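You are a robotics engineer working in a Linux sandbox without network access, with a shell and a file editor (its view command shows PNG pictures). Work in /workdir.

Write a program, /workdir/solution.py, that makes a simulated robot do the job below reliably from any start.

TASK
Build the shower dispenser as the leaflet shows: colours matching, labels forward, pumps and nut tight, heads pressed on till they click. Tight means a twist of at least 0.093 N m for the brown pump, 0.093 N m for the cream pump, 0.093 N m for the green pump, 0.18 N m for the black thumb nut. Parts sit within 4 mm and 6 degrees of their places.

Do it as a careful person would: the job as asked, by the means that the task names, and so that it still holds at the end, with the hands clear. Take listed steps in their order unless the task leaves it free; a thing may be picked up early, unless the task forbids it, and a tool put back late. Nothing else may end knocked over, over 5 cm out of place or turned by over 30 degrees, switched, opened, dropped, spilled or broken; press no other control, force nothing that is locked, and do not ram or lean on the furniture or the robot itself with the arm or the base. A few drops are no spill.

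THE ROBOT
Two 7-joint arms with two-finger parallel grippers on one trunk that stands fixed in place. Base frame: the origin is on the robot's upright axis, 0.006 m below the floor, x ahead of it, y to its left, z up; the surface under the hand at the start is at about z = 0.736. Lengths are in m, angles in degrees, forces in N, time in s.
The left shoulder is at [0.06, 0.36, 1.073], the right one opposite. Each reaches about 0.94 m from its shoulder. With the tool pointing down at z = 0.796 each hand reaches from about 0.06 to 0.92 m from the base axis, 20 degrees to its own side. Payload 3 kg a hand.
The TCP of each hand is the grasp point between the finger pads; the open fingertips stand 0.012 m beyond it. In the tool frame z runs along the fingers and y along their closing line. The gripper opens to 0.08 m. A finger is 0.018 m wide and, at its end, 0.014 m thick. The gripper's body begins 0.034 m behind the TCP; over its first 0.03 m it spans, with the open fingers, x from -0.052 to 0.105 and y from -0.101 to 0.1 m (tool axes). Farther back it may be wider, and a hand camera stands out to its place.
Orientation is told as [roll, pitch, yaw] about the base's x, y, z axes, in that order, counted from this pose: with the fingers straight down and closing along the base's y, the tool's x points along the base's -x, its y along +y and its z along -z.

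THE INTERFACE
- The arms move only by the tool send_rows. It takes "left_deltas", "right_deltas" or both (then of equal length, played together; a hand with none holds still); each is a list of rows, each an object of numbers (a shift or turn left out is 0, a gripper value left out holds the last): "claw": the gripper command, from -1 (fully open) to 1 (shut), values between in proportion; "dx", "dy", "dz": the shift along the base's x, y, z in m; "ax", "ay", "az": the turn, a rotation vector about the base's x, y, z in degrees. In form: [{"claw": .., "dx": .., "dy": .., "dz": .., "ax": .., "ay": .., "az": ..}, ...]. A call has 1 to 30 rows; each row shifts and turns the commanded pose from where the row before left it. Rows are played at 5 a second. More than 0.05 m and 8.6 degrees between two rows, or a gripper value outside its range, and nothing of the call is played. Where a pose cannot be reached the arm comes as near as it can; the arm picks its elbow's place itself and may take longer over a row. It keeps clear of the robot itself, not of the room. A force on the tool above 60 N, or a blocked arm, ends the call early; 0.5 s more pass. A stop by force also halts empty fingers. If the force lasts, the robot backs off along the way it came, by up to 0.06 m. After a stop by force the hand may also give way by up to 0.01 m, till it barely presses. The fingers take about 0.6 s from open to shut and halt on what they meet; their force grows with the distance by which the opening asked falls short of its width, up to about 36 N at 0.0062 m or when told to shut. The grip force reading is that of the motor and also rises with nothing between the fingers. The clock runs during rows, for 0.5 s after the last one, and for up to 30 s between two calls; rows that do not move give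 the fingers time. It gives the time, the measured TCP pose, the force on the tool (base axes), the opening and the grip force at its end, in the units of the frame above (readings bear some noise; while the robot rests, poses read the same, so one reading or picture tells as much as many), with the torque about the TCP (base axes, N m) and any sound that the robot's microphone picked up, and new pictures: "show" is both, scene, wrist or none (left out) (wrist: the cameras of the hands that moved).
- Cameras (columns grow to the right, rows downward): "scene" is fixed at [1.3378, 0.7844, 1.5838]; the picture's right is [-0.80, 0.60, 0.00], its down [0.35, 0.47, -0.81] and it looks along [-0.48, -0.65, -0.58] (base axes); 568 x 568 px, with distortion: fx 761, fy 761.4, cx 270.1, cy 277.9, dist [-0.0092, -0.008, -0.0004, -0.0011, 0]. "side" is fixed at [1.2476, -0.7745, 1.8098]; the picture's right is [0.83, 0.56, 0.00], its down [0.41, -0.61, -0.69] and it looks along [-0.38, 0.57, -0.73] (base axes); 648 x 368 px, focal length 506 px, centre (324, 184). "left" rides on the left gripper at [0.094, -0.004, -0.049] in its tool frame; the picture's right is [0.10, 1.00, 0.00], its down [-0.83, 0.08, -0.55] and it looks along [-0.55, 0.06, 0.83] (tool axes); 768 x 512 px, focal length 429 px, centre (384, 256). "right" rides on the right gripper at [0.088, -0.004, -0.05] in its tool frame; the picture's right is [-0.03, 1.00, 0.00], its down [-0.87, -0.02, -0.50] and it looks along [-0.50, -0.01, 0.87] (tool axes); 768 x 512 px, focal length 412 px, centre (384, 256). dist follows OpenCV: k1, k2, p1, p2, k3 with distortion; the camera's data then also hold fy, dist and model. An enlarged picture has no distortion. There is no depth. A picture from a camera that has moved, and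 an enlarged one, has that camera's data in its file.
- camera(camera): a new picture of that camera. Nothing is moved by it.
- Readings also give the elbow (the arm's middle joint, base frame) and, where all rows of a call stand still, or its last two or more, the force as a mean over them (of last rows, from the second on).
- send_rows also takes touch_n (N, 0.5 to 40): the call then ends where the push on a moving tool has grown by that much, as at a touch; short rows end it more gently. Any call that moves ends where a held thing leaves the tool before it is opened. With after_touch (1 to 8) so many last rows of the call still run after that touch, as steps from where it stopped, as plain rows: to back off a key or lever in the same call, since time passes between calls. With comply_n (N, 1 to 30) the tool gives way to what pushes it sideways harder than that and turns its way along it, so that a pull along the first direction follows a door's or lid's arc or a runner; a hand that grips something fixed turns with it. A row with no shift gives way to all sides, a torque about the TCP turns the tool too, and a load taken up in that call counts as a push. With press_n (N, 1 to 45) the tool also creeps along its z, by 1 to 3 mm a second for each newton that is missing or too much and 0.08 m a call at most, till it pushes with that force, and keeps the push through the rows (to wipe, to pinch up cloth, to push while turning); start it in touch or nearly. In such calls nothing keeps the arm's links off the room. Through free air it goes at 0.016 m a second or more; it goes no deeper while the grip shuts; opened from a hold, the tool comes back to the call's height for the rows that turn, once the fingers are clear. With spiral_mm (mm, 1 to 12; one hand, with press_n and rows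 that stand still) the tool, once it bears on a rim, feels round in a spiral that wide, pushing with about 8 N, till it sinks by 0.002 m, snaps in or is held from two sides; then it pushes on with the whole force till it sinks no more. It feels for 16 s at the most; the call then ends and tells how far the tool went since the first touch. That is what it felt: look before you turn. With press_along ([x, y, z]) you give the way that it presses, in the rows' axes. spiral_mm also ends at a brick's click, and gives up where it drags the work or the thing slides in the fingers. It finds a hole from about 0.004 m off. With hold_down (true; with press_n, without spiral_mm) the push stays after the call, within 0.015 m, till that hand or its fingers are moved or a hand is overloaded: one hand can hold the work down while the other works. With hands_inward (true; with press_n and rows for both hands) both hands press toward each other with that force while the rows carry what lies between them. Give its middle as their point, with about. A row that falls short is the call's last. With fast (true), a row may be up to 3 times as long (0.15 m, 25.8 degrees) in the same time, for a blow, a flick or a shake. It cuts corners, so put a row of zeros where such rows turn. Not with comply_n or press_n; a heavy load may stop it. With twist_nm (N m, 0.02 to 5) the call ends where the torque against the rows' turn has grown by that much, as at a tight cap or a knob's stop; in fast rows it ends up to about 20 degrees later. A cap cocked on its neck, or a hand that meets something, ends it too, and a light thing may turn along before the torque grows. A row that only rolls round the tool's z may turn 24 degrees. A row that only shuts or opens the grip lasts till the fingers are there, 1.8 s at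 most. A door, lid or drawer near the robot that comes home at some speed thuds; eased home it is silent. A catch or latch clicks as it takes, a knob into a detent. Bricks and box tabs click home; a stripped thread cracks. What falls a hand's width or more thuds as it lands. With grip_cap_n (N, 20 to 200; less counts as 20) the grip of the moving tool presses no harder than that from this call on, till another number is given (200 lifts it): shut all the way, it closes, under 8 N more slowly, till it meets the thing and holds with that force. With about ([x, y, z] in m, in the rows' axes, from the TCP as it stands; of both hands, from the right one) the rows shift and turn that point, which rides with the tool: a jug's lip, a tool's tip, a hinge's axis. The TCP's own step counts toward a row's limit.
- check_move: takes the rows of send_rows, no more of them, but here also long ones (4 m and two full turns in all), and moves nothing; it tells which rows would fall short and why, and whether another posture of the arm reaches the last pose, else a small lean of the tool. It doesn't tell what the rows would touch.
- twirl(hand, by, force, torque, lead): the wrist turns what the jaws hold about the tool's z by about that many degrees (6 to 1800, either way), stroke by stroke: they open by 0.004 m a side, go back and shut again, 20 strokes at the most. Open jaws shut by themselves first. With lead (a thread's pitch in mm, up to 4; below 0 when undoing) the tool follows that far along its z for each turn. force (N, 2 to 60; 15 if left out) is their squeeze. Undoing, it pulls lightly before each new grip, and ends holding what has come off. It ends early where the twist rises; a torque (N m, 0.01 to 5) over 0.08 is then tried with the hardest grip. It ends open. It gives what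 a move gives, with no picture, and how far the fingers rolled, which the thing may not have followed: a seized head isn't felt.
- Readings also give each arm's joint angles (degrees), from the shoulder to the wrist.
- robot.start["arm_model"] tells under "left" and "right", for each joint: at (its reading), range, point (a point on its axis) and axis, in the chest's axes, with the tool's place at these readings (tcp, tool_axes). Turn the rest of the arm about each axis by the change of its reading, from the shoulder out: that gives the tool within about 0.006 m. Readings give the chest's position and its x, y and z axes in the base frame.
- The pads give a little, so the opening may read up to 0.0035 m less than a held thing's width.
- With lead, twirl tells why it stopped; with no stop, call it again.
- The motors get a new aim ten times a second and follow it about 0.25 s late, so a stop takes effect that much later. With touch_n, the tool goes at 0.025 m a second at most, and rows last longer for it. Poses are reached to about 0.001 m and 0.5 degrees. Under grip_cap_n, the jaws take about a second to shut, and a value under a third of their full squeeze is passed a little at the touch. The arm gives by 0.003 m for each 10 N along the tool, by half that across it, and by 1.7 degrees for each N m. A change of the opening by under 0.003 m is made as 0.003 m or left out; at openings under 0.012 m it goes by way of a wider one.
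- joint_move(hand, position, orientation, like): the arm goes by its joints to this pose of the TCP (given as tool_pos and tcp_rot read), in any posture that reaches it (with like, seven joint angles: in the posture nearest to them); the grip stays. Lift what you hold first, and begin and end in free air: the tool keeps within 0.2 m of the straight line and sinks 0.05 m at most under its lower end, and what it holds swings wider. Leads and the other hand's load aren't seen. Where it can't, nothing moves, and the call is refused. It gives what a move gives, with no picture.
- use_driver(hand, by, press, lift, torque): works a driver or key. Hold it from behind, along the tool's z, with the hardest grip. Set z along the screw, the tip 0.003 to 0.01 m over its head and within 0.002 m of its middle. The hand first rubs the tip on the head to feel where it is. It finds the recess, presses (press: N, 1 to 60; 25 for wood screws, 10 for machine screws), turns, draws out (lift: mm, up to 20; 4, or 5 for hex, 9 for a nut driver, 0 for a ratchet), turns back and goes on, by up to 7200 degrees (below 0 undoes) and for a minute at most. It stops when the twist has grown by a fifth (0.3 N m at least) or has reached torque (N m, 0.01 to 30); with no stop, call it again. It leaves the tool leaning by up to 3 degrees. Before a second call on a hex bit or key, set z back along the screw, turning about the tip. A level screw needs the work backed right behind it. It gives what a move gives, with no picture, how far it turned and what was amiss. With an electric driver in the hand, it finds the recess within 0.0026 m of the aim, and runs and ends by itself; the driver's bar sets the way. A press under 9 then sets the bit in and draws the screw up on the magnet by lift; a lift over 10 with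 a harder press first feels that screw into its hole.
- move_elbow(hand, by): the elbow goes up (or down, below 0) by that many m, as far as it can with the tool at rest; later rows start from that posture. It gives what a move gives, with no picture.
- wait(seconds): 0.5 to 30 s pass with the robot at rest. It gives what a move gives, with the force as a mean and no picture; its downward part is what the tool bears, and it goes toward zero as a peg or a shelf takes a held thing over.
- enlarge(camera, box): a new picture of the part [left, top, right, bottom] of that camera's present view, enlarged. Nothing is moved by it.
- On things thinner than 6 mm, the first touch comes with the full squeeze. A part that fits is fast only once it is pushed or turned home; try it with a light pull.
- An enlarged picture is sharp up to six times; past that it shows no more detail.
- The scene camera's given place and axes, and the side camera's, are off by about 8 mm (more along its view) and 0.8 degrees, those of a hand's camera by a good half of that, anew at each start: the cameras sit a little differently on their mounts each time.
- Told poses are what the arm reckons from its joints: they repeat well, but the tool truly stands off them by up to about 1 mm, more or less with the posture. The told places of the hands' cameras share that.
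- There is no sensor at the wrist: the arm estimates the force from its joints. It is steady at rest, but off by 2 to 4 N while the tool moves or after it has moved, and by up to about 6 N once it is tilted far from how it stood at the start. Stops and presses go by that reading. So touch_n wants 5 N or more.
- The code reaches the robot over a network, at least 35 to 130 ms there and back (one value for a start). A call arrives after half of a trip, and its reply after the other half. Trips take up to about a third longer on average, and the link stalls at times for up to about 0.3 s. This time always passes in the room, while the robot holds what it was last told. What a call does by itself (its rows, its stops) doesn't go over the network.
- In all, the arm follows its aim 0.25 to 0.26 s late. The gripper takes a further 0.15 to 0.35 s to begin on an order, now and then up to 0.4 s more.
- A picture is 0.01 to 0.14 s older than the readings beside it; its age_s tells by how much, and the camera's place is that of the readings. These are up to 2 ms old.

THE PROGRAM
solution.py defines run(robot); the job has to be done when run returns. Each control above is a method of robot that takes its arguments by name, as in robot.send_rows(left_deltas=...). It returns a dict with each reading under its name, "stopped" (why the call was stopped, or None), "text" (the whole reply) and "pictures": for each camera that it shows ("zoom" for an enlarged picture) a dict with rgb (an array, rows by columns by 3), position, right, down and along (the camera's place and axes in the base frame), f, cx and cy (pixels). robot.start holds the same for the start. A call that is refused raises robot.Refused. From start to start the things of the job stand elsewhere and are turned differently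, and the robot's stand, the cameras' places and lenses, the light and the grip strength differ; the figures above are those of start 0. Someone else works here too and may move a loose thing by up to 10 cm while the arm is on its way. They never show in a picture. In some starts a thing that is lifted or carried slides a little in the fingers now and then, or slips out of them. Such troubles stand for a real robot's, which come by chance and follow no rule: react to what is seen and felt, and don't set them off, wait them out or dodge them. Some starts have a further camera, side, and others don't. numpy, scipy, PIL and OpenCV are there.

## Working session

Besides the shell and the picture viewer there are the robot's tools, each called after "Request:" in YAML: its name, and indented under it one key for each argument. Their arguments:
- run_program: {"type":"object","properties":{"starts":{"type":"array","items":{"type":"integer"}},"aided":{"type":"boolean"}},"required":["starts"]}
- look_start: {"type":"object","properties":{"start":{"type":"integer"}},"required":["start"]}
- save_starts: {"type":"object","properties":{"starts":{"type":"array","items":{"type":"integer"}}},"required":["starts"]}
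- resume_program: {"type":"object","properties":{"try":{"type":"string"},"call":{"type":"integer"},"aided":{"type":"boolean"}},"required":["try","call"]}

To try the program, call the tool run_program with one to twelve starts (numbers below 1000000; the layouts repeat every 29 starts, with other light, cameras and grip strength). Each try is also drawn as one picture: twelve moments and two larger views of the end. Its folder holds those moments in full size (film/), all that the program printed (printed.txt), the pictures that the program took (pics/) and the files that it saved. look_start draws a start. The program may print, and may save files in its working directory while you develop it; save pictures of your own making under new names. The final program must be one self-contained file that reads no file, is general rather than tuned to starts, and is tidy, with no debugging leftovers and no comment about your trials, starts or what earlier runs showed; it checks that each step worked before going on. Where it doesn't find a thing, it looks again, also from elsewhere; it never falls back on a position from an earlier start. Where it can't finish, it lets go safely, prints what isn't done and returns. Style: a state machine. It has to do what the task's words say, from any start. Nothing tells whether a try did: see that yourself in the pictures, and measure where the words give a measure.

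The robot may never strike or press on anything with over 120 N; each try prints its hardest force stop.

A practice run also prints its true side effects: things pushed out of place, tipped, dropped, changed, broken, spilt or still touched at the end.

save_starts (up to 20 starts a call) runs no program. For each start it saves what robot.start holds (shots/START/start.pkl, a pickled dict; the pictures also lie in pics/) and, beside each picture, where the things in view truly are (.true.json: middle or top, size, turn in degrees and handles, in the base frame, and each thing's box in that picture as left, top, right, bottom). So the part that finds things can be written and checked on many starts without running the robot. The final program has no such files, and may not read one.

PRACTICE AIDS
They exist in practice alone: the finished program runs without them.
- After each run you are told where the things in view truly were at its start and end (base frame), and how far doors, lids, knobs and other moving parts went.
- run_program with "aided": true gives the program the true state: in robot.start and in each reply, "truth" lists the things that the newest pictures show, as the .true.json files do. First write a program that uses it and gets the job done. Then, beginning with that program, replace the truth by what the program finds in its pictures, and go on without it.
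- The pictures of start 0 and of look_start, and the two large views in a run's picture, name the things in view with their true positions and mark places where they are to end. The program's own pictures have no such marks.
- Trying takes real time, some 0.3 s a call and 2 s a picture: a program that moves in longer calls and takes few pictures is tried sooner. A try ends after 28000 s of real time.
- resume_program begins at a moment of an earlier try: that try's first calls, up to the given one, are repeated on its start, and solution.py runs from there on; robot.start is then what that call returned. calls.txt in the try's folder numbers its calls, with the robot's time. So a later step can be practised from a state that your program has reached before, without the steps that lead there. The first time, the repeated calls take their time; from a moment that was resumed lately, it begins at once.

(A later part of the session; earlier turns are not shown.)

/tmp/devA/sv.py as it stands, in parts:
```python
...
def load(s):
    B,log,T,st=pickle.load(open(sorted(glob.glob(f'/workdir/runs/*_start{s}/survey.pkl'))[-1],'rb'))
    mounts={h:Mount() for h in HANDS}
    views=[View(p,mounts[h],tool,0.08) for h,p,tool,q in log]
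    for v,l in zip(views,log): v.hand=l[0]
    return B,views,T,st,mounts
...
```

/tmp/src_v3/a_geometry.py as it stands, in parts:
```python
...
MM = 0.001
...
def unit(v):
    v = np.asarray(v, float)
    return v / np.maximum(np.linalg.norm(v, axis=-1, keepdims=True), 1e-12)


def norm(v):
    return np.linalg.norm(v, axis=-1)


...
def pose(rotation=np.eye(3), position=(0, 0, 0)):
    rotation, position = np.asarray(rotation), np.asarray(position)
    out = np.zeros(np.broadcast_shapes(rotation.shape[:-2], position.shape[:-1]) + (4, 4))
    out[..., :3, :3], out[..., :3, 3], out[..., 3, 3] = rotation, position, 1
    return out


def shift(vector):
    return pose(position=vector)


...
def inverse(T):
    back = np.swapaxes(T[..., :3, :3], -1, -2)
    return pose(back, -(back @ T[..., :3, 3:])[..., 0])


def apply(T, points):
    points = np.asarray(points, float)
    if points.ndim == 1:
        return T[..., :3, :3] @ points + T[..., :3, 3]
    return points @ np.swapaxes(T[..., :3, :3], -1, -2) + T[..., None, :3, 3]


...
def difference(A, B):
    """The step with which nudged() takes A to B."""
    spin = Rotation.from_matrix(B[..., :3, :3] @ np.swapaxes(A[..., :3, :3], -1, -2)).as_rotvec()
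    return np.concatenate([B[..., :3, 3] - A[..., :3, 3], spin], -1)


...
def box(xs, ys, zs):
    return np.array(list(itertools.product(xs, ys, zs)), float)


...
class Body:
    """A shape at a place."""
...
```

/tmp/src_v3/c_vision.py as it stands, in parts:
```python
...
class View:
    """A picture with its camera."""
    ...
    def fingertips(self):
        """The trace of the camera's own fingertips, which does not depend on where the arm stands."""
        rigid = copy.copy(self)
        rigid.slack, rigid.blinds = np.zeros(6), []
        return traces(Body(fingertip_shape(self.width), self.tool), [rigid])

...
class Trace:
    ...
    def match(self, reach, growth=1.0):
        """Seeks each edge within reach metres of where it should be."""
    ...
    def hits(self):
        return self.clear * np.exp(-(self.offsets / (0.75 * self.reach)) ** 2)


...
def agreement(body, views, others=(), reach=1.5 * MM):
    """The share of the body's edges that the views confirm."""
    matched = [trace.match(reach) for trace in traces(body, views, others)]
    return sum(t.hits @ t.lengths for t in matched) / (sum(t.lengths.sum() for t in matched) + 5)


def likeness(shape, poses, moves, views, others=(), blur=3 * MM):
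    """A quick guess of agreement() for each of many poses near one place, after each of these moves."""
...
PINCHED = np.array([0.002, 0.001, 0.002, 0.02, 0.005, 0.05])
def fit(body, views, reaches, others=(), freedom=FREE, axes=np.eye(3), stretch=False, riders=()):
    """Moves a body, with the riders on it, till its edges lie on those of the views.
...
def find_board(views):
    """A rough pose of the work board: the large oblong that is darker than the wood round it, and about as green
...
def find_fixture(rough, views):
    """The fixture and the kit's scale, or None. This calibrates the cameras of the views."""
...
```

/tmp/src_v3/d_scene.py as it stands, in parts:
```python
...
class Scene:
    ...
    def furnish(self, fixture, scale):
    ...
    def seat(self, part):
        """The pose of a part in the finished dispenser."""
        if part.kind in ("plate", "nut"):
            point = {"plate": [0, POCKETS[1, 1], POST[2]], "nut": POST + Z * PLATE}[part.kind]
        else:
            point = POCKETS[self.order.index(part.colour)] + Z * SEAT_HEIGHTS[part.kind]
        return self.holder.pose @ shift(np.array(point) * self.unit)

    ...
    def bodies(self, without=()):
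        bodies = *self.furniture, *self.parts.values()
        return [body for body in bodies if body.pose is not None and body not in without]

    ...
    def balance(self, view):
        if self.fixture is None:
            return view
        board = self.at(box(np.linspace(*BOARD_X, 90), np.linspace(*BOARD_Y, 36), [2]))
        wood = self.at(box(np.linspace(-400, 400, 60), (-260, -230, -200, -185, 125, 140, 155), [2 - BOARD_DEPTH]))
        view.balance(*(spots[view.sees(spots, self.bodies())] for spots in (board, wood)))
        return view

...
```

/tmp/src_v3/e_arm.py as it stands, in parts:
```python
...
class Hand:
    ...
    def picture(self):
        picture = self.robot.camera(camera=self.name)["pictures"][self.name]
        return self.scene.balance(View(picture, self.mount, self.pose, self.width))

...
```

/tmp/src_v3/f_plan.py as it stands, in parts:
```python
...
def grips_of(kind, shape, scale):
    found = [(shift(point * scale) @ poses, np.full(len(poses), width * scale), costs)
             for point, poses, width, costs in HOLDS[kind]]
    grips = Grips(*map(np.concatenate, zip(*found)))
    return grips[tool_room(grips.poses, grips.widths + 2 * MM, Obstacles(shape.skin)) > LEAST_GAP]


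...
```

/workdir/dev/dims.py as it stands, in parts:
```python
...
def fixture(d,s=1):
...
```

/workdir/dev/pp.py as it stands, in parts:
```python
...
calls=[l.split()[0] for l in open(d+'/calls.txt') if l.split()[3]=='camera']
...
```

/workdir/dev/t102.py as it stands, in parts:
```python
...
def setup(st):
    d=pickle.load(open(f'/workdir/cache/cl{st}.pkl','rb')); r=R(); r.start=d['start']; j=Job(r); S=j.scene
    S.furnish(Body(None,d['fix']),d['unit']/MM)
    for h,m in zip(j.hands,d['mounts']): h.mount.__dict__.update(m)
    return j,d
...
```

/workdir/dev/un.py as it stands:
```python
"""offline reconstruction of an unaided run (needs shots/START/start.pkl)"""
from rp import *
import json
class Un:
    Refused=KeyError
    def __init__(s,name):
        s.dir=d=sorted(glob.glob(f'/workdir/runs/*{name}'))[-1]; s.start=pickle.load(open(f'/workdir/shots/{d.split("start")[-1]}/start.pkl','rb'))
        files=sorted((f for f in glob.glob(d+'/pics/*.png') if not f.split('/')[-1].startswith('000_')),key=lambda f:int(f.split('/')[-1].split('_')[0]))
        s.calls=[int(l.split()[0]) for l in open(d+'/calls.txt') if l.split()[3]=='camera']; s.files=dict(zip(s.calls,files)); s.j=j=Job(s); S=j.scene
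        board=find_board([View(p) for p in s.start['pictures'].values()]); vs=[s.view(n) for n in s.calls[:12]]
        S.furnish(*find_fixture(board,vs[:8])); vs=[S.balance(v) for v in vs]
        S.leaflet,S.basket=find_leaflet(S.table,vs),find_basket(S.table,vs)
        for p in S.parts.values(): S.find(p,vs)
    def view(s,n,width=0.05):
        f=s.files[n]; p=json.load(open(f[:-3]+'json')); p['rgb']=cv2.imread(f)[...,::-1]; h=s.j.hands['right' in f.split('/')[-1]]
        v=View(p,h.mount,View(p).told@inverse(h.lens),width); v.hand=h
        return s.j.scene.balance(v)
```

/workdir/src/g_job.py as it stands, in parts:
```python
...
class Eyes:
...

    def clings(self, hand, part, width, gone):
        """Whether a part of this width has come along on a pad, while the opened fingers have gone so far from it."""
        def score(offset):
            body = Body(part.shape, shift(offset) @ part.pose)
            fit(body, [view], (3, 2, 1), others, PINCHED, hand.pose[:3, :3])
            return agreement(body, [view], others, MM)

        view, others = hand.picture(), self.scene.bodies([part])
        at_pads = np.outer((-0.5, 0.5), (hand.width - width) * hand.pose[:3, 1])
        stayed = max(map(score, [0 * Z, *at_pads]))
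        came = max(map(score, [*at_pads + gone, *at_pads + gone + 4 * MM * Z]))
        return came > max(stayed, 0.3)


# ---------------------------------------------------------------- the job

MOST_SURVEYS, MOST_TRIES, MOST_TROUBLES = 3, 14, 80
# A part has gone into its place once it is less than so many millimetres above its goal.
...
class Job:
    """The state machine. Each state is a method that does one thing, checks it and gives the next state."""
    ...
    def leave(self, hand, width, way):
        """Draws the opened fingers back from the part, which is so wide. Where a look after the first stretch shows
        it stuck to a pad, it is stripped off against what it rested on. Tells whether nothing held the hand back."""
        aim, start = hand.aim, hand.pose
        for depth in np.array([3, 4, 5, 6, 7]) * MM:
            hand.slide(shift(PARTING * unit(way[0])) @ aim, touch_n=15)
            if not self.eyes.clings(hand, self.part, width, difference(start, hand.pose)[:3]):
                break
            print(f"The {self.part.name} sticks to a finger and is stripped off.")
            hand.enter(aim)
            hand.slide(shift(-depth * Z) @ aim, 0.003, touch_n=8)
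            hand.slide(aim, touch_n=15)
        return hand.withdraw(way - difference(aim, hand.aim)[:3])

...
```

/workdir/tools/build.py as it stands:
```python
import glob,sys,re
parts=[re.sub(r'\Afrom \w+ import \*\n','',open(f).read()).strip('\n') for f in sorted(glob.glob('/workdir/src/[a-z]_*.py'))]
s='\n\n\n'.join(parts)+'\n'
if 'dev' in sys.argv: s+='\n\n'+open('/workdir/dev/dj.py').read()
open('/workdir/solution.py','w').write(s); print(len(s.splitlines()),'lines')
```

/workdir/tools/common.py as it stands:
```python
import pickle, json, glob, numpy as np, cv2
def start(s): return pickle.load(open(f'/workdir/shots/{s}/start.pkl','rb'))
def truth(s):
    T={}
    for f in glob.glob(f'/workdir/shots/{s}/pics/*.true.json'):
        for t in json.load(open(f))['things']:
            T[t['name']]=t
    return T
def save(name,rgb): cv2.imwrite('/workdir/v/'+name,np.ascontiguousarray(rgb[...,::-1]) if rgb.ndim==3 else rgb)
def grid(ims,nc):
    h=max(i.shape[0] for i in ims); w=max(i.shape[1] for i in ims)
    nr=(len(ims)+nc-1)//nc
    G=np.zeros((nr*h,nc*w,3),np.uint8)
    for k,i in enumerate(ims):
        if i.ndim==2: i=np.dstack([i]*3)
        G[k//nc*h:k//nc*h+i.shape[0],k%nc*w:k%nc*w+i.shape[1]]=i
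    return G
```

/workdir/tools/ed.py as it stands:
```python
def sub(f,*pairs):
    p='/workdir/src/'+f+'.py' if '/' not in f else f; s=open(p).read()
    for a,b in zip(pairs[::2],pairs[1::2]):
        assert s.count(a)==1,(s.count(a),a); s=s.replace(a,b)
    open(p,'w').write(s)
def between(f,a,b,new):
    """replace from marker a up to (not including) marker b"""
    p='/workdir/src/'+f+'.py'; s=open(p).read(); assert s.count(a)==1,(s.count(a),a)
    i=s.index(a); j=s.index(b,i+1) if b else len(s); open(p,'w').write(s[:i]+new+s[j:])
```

View /workdir/v/a.png

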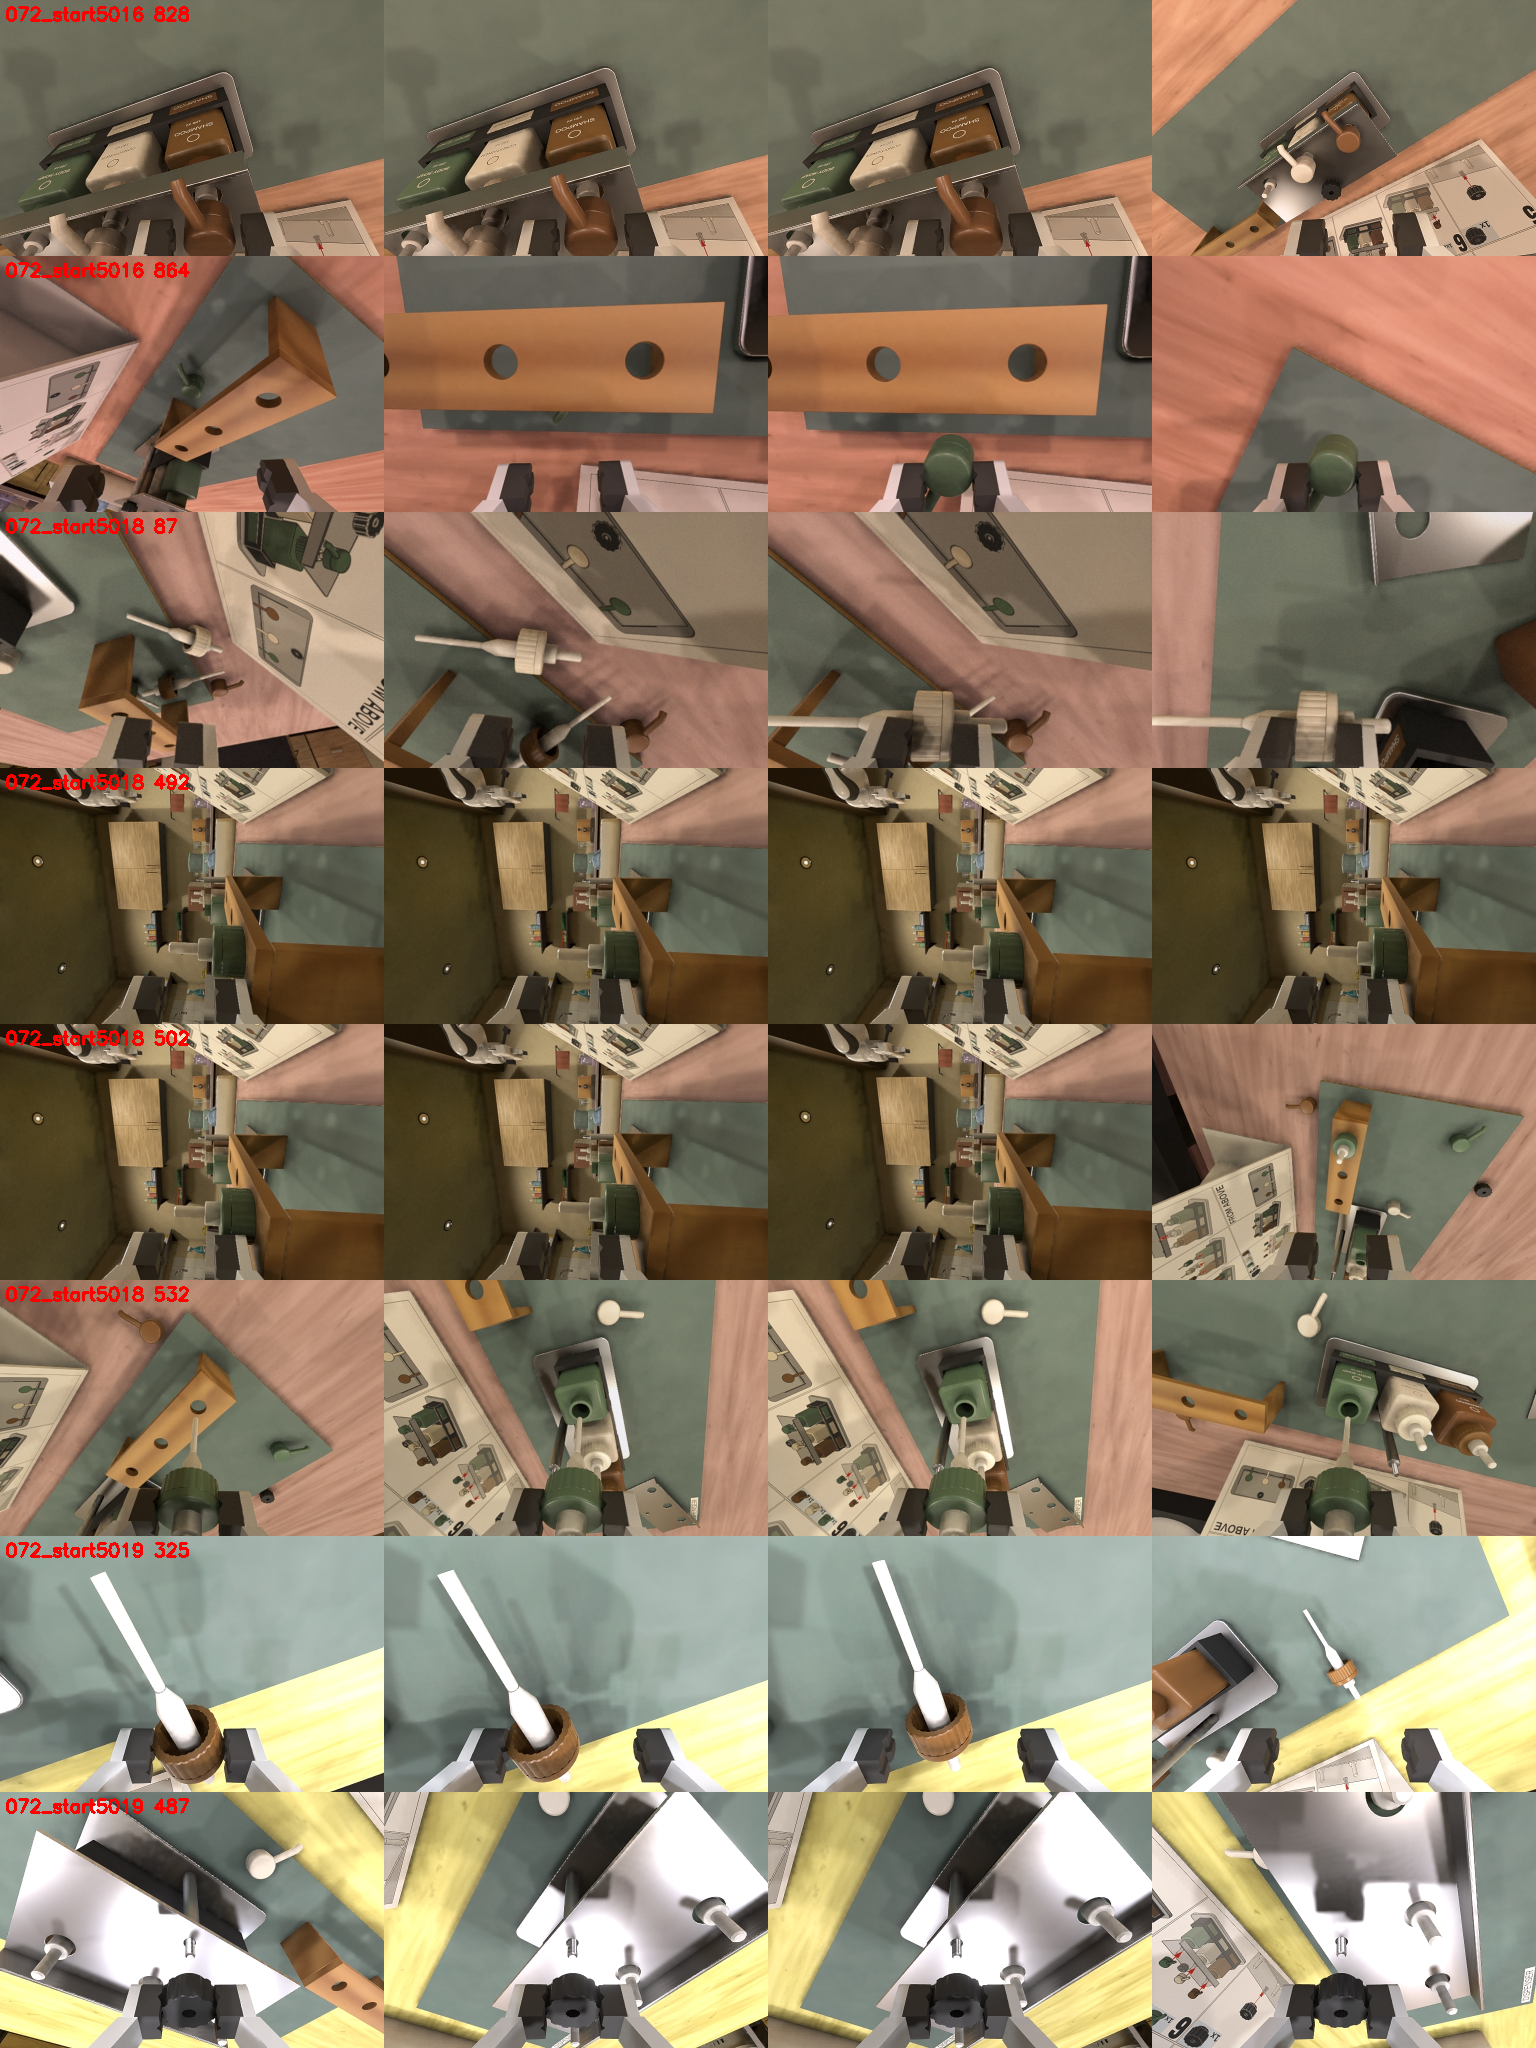

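Request:
save_starts:
  starts: [5016,5018,5019,5023]

```text
shots/5016: start.pkl, pics/000_scene.true.json, pics/000_right.true.json, pics/000_left.true.json, pics/000_side.true.json
shots/5018: start.pkl, pics/000_scene.true.json, pics/000_right.true.json, pics/000_left.true.json, pics/000_side.true.json
shots/5019: start.pkl, pics/000_scene.true.json, pics/000_right.true.json, pics/000_left.true.json, pics/000_side.true.json
shots/5023: start.pkl, pics/000_scene.true.json, pics/000_right.true.json, pics/000_left.true.json, pics/000_side.true.json
```

```bash
cd /workdir && cat > dev/t104.py <<'EOF'
from un import *
import json
for st in map(int,sys.argv[1:]):
    s=Un.__new__(Un); s.dir=d=f'/workdir/runs/072_start{st}'; s.start=pickle.load(open(f'/workdir/shots/{st}/start.pkl','rb'))
    files=sorted((f for f in glob.glob(d+'/pics/*.png') if not f.split('/')[-1].startswith('000_')),key=lambda f:int(f.split('/')[-1].split('_')[0]))
    s.calls=[int(l.split()[0]) for l in open(d+'/calls.txt') if l.split()[3]=='camera']; s.files=dict(zip(s.calls,files)); s.j=j=Job(s); S=j.scene
    board=find_board([View(p) for p in s.start['pictures'].values()]); vs=[s.view(n) for n in s.calls[:8]]
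    S.furnish(*find_fixture(board,vs)); [S.balance(v) for v in vs]
    pickle.dump(dict(start=s.start,unit=S.unit,fix=S.fixture.pose,mounts=[dict(h.mount.__dict__) for h in j.hands],files=s.files),open(f'/workdir/cache/cl{st}.pkl','wb'))
    print(st,[c for c in s.calls if abs(c-{5016:828,5018:492,5019:325,5023:380}[st])<28])
EOF
cd dev; export OPENBLAS_NUM_THREADS=1; python t104.py 5016 5018 & python t104.py 5019 5023; wait; cat pp.py
```

```text
5019 [298, 320, 325, 330, 333, 335, 344, 349]
5023 [365, 370, 375, 380, 385, 390, 398, 401, 407]
5016 [805, 810, 823, 828, 833, 838, 843, 849, 851, 854]
5018 [466, 471, 482, 487, 492, 497, 502, 507, 514, 516, 519]
# pp.py RUN call...: the pictures of these camera calls -> v/a.png
import sys,glob,cv2,numpy as np
sys.path[:0]=['/workdir/tools']
from common import grid
d=sorted(glob.glob(f'/workdir/runs/*{sys.argv[1]}'))[-1]; ims=[]
files=sorted((f for f in glob.glob(d+'/pics/*.png') if not f.split('/')[-1].startswith('000_')),key=lambda f:int(f.split('/')[-1].split('_')[0]))
calls=[l.split()[0] for l in open(d+'/calls.txt') if l.split()[3]=='camera']
for n in sys.argv[2:]:
    im=cv2.imread(files[calls.index(n)]); cv2.putText(im,n,(5,30),0,1,(0,0,255),2); ims.append(im)
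g=grid(ims,3 if len(ims)>4 else 2); k=min(1,1500/g.shape[1]); cv2.imwrite('/workdir/v/a.png',cv2.resize(g,None,fx=k,fy=k,interpolation=cv2.INTER_AREA))
```

```bash
cd /workdir && python dev/pp.py 072_start5023 365 370 375 385 390 398; cp v/a.png v/b.png; python dev/pp.py 072_start5018 482 487 492 497 507 514; python -c "
import cv2,numpy as np
cv2.imwrite('v/a.png',cv2.resize(np.vstack([cv2.imread('v/b.png'),cv2.imread('v/a.png')]),None,fx=.85,fy=.85,interpolation=cv2.INTER_AREA))"; sed -n 365,392p runs/072_start5023/calls.txt | tr '\n' ';'
```

```text
365 759.4 s camera;366 761.1 s send_rows;367 768.0 s send_rows;368 769.4 s send_rows;369 770.5 s send_rows;370 770.5 s camera;371 772.2 s send_rows;372 773.5 s send_rows;373 774.3 s send_rows;374 775.2 s send_rows;375 775.3 s camera;376 776.5 s send_rows;377 777.5 s send_rows;378 778.2 s send_rows;379 779.2 s send_rows;380 779.3 s camera;381 780.4 s send_rows;382 781.8 s send_rows;383 782.5 s send_rows;384 783.6 s send_rows;385 783.7 s camera;386 785.0 s send_rows;387 786.4 s send_rows;388 787.2 s send_rows;389 788.2 s send_rows;390 788.3 s camera;391 790.0 s send_rows;392 791.3 s send_rows;
```

View /workdir/v/a.png

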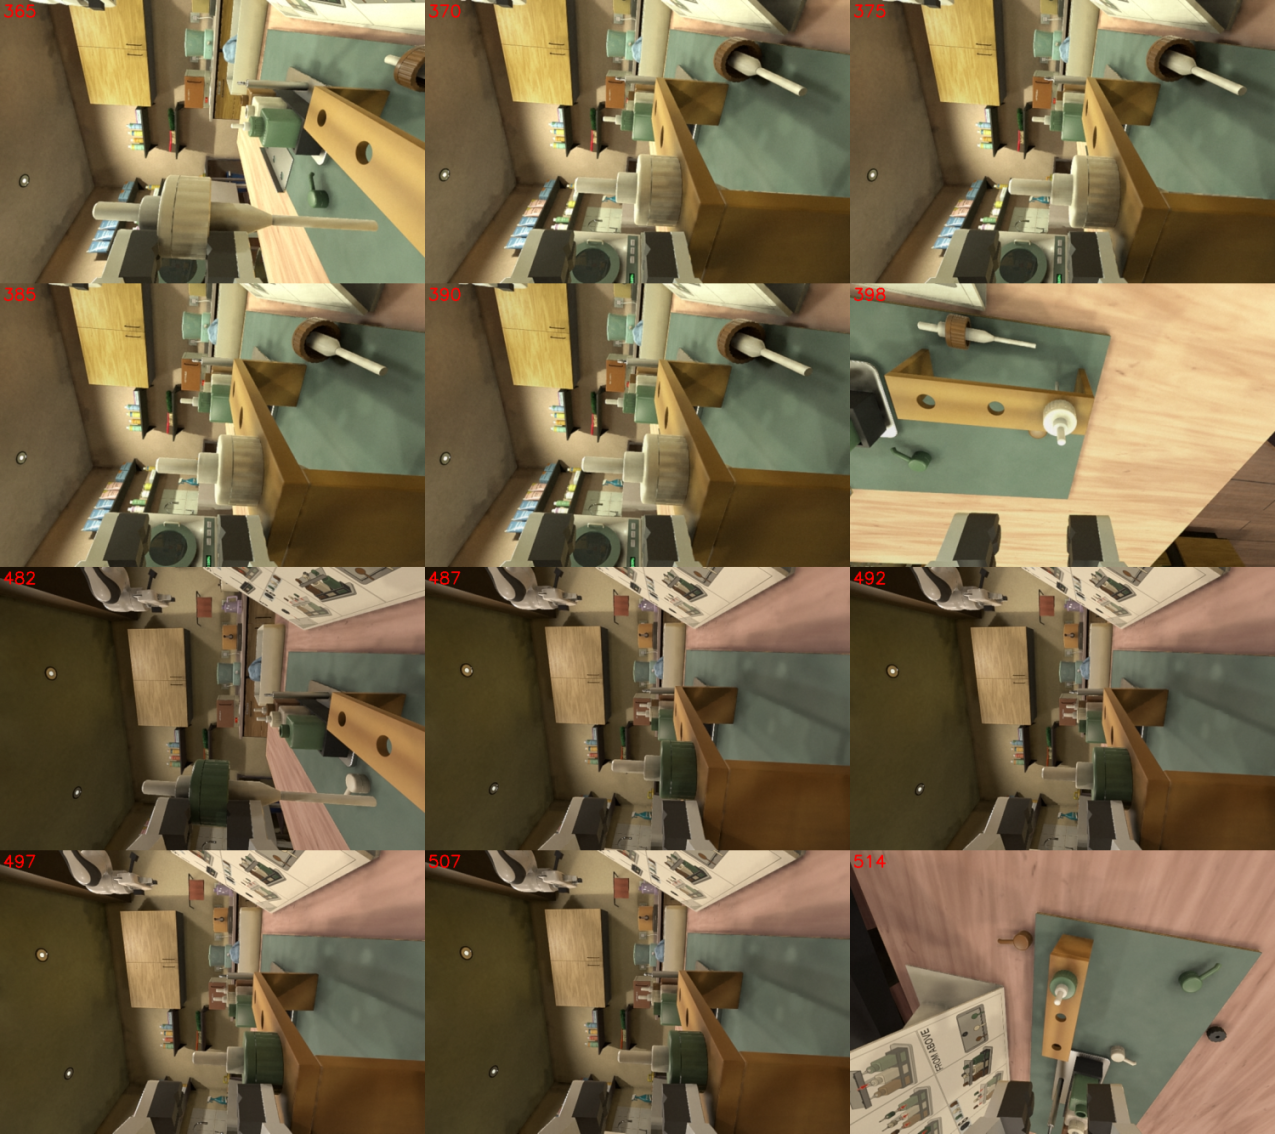

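```bash
cd /workdir && cat > /tmp/e2.py <<'EOF'
from ed import *
between('g_job','    def clings(self','\n\n# ---------------------------------------------------------------- the job',
'''    def clings(self, hand, part, width, gone):
        """Whether a part of this width has come along on a pad, while the opened fingers have gone so far from it."""
        def fitted(offset):
            body = Body(part.shape, shift(offset) @ part.pose)
            fit(body, [view], (3, 2, 1), others, PINCHED, hand.pose[:3, :3])
            return agreement(body, [view], others, MM), apply(body.pose @ inverse(part.pose), tcp - gone) - tcp

        view, others, tcp = hand.picture(), self.scene.bodies([part]), hand.pose[:3, 3]
        to_pad = (hand.width - width) / 2 * hand.pose[:3, 1]
        offsets = [side * to_pad + way for side in (-1, 0, 1) for way in (0 * gone, gone / 2, gone, gone + 4 * MM * Z)]
        score, slip = max(map(fitted, offsets), key=lambda item: item[0])
        return score > 0.3 and slip @ unit(gone) > -4 * MM and abs(slip @ unit(to_pad)) > norm(to_pad) / 2
''')
sub('g_job','sticks to a finger and is stripped off.','seems to stick to a finger; stripping it off.')
EOF
cd tools && PYTHONPATH=. python /tmp/e2.py; cd ../dev; cat > t105.py <<'EOF'
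from t102 import *
import g_job
def check(tag,j,part,w0,v,gone):
    h=v.hand; h.pose,h.width=v.tool,v.width; h.picture=lambda:v; got=[]
    g_job.max=lambda *a,**k:got.append(max(*a,**k)) or got[-1]
    r=j.eyes.clings(h,part,w0,gone); s,slip=got[-1]
    print(tag,r,'score',round(s,2),'along',round(slip@unit(gone)/MM,1),'across',round(slip@v.tool[:3,1]/MM,1),'of',round((v.width-w0)/2/MM,1))
def width_of(j,f):
    def sc(w):
        v=view(j,f,w); return sum(t.match(0.7*MM).hits.mean() for t in v.fingertips())
    return max(np.arange(10,62)*MM,key=sc)
j,d=setup(5009); part=j.scene.parts['head','brown']; part.pose=d['rest']; vs=[view(j,f,0.0518) for f in sorted(glob.glob('/workdir/runs/069*/pics/*.png'))]
for v,t in zip(vs[1:],'TFF'): check('5009 '+t,j,part,24.1*d['unit'],v,difference(vs[0].tool,v.tool)[:3])
j,d=setup(5012); S=j.scene; S.order=d['order']; part=S.parts['pump','green']; b=S.parts['bottle','green']; b.pose=S.seat(b)
for dz in (-2,0,3):
  part.pose=shift(dz*MM*Z)@S.seat(part)
  for f,t in zip(sorted(glob.glob('/workdir/runs/071*/pics/*.png')),'TF'): check('5012 '+t,j,part,29.7*d['unit'],view(j,f,0.0406),0.012*Z)
for st,key,c0,cs,ts in ((5019,('pump','brown'),320,(325,330),'TF'),(5016,('head','brown'),810,(823,843),'FF'),(5018,('pump','green'),482,(487,492,507),'FFF'),(5023,('pump','cream'),365,(370,390),'FF')):
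    j,d=setup(st); part=j.scene.parts[key]; F=d['files']; w0=width_of(j,F[c0]); v=view(j,F[c0],w0)
    G=grips_of(part.kind,part.shape,d['unit']); P=v.tool@inverse(G.poses[np.abs(G.widths-w0)<5*MM])
    mv=box(*[(-2*MM,0,2*MM)]*3); sc=likeness(part.shape,P,mv,[v],(),2*MM); out=[]
    for k in np.argsort(-sc.max(1))[:30]:
        part.pose=shift(mv[sc[k].argmax()])@P[k]; fit(part,[v],(3,2,1),(),PINCHED+[0,0,0,0,.05,0],v.tool[:3,:3]); out.append((agreement(part,[v],(),MM),part.pose))
    s,p=max(out,key=lambda o:o[0]); hold=inverse(v.tool)@p; w=width_of(j,F[cs[0]]); print(st,'held',round(s,2),w0,w)
    for c,t in zip(cs,ts):
        v=view(j,F[c],w); gone=-0.012*v.tool[:3,2]; part.pose=shift(-gone)@v.tool@hold; check(f'{st} {t}',j,part,w0+MM,v,gone)
EOF
OPENBLAS_NUM_THREADS=1 python t105.py
```

```text
5009 T True score 0.79 along 0.6 across 13.2 of 13.2
5009 F False score 0.72 along -10.8 across 12.9 of 13.2
5009 F False score 0.68 along -12.2 across 12.8 of 13.2
5012 T True score 0.63 along 4.0 across 6.2 of 5.6
5012 F False score 0.7 along -9.4 across 0.6 of 5.6
5012 T True score 0.63 along 1.7 across 6.1 of 5.6
5012 F False score 0.69 along -11.4 across 0.6 of 5.6
5012 T True score 0.62 along -1.1 across 6.1 of 5.6
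5012 F False score 0.69 along -14.2 across 0.7 of 5.6
5019 held 0.86 0.033 0.061
5019 T False score 0.51 along -4.1 across -14.6 of 13.5
5019 F False score 0.23 along -3.9 across -2.0 of 13.5
5016 held 0.47 0.022 0.032
5016 F False score 0.49 along -0.5 across 0.1 of 4.5
5016 F False score 0.44 along -0.6 across -0.4 of 4.5
5018 held 0.79 0.015 0.024
5018 F True score 0.33 along -1.7 across -4.6 of 4.0
5018 F False score 0.41 along -1.1 across 0.1 of 4.0
5018 F False score 0.48 along -1.7 across -0.6 of 4.0
5023 held 0.83 0.017 0.026000000000000002
5023 F False score 0.28 along -10.7 across 0.9 of 4.0
5023 F False score 0.38 along -10.6 across -4.0 of 4.0
```

```bash
cd /workdir && sed -i 's|slip @ unit(gone) > -4 \* MM and|slip @ unit(gone) > -norm(gone) / 2 and|' src/g_job.py && (cd dev; OPENBLAS_NUM_THREADS=1 python t105.py | grep -v held | cut -d' ' -f1-3 | tr '\n' ';'); python tools/build.py && cp solution.py final_v5.py; awk 'length>120' solution.py; grep -n "^def unit" -A4 solution.py; diff final_v3.py solution.py
```

```text
5009 T True;5009 F False;5009 F False;5012 T True;5012 F False;5012 T True;5012 F False;5012 T True;5012 F False;5019 T True;5019 F False;5016 F False;5016 F False;5018 F True;5018 F False;5018 F False;5023 F False;5023 F False;2862 lines
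29:def unit(v):
30-    v = np.asarray(v, float)
31-    return v / np.maximum(np.linalg.norm(v, axis=-1, keepdims=True), 1e-12)
32-
33-
2400a2401,2413
>     def clings(self, hand, part, width, gone):
>         """Whether a part of this width has come along on a pad, while the opened fingers have gone so far from it."""
>         def fitted(offset):
>             body = Body(part.shape, shift(offset) @ part.pose)
>             fit(body, [view], (3, 2, 1), others, PINCHED, hand.pose[:3, :3])
>             return agreement(body, [view], others, MM), apply(body.pose @ inverse(part.pose), tcp - gone) - tcp
> 
>         view, others, tcp = hand.picture(), self.scene.bodies([part]), hand.pose[:3, 3]
>         to_pad = (hand.width - width) / 2 * hand.pose[:3, 1]
>         offsets = [side * to_pad + way for side in (-1, 0, 1) for way in (0 * gone, gone / 2, gone, gone + 4 * MM * Z)]
>         score, slip = max(map(fitted, offsets), key=lambda item: item[0])
>         return score > 0.3 and slip @ unit(gone) > -norm(gone) / 2 and abs(slip @ unit(to_pad)) > norm(to_pad) / 2
> 
2409c2422
< HOVER = np.array([0.05 * Z])
---
> HOVER, PARTING = np.array([0.05 * Z]), 0.012
2731c2744
<         """Opens the fingers, wide where there is room so that nothing clings to a pad, and draws them back."""
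---
>         """Opens the fingers, wide where there is room, and draws them back."""
2734a2748
>         width = hand.width + MM
2736c2750
<         if not hand.withdraw(move.way_back):
---
>         if not self.leave(hand, width, move.way_back):
2741a2756,2769
>     def leave(self, hand, width, way):
>         """Draws the opened fingers back from the part, which is so wide. Where a look after the first stretch shows
>         it stuck to a pad, it is stripped off against what it rested on. Tells whether nothing held the hand back."""
>         aim, start = hand.aim, hand.pose
>         for depth in np.array([3, 4, 5, 6, 7]) * MM:
>             hand.slide(shift(PARTING * unit(way[0])) @ aim, touch_n=15)
>             if not self.eyes.clings(hand, self.part, width, difference(start, hand.pose)[:3]):
>                 break
>             print(f"The {self.part.name} seems to stick to a finger; stripping it off.")
>             hand.enter(aim)
>             hand.slide(shift(-depth * Z) @ aim, 0.003, touch_n=8)
>             hand.slide(aim, touch_n=15)
>         return hand.withdraw(way - difference(aim, hand.aim)[:3])
> 
2773c2801,2802
<         opening, above = np.ptp(part.shape.solids[0][:, 0]) + 0.012, max(scene.misfit(part)[1], 0) * scene.unit
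---
>         width, above = np.ptp(part.shape.solids[0][:, 0]), max(scene.misfit(part)[1], 0) * scene.unit
>         opening = width + 0.012
2787c2816
<         hand.withdraw(HOVER)
---
>         self.leave(hand, width, HOVER)
```

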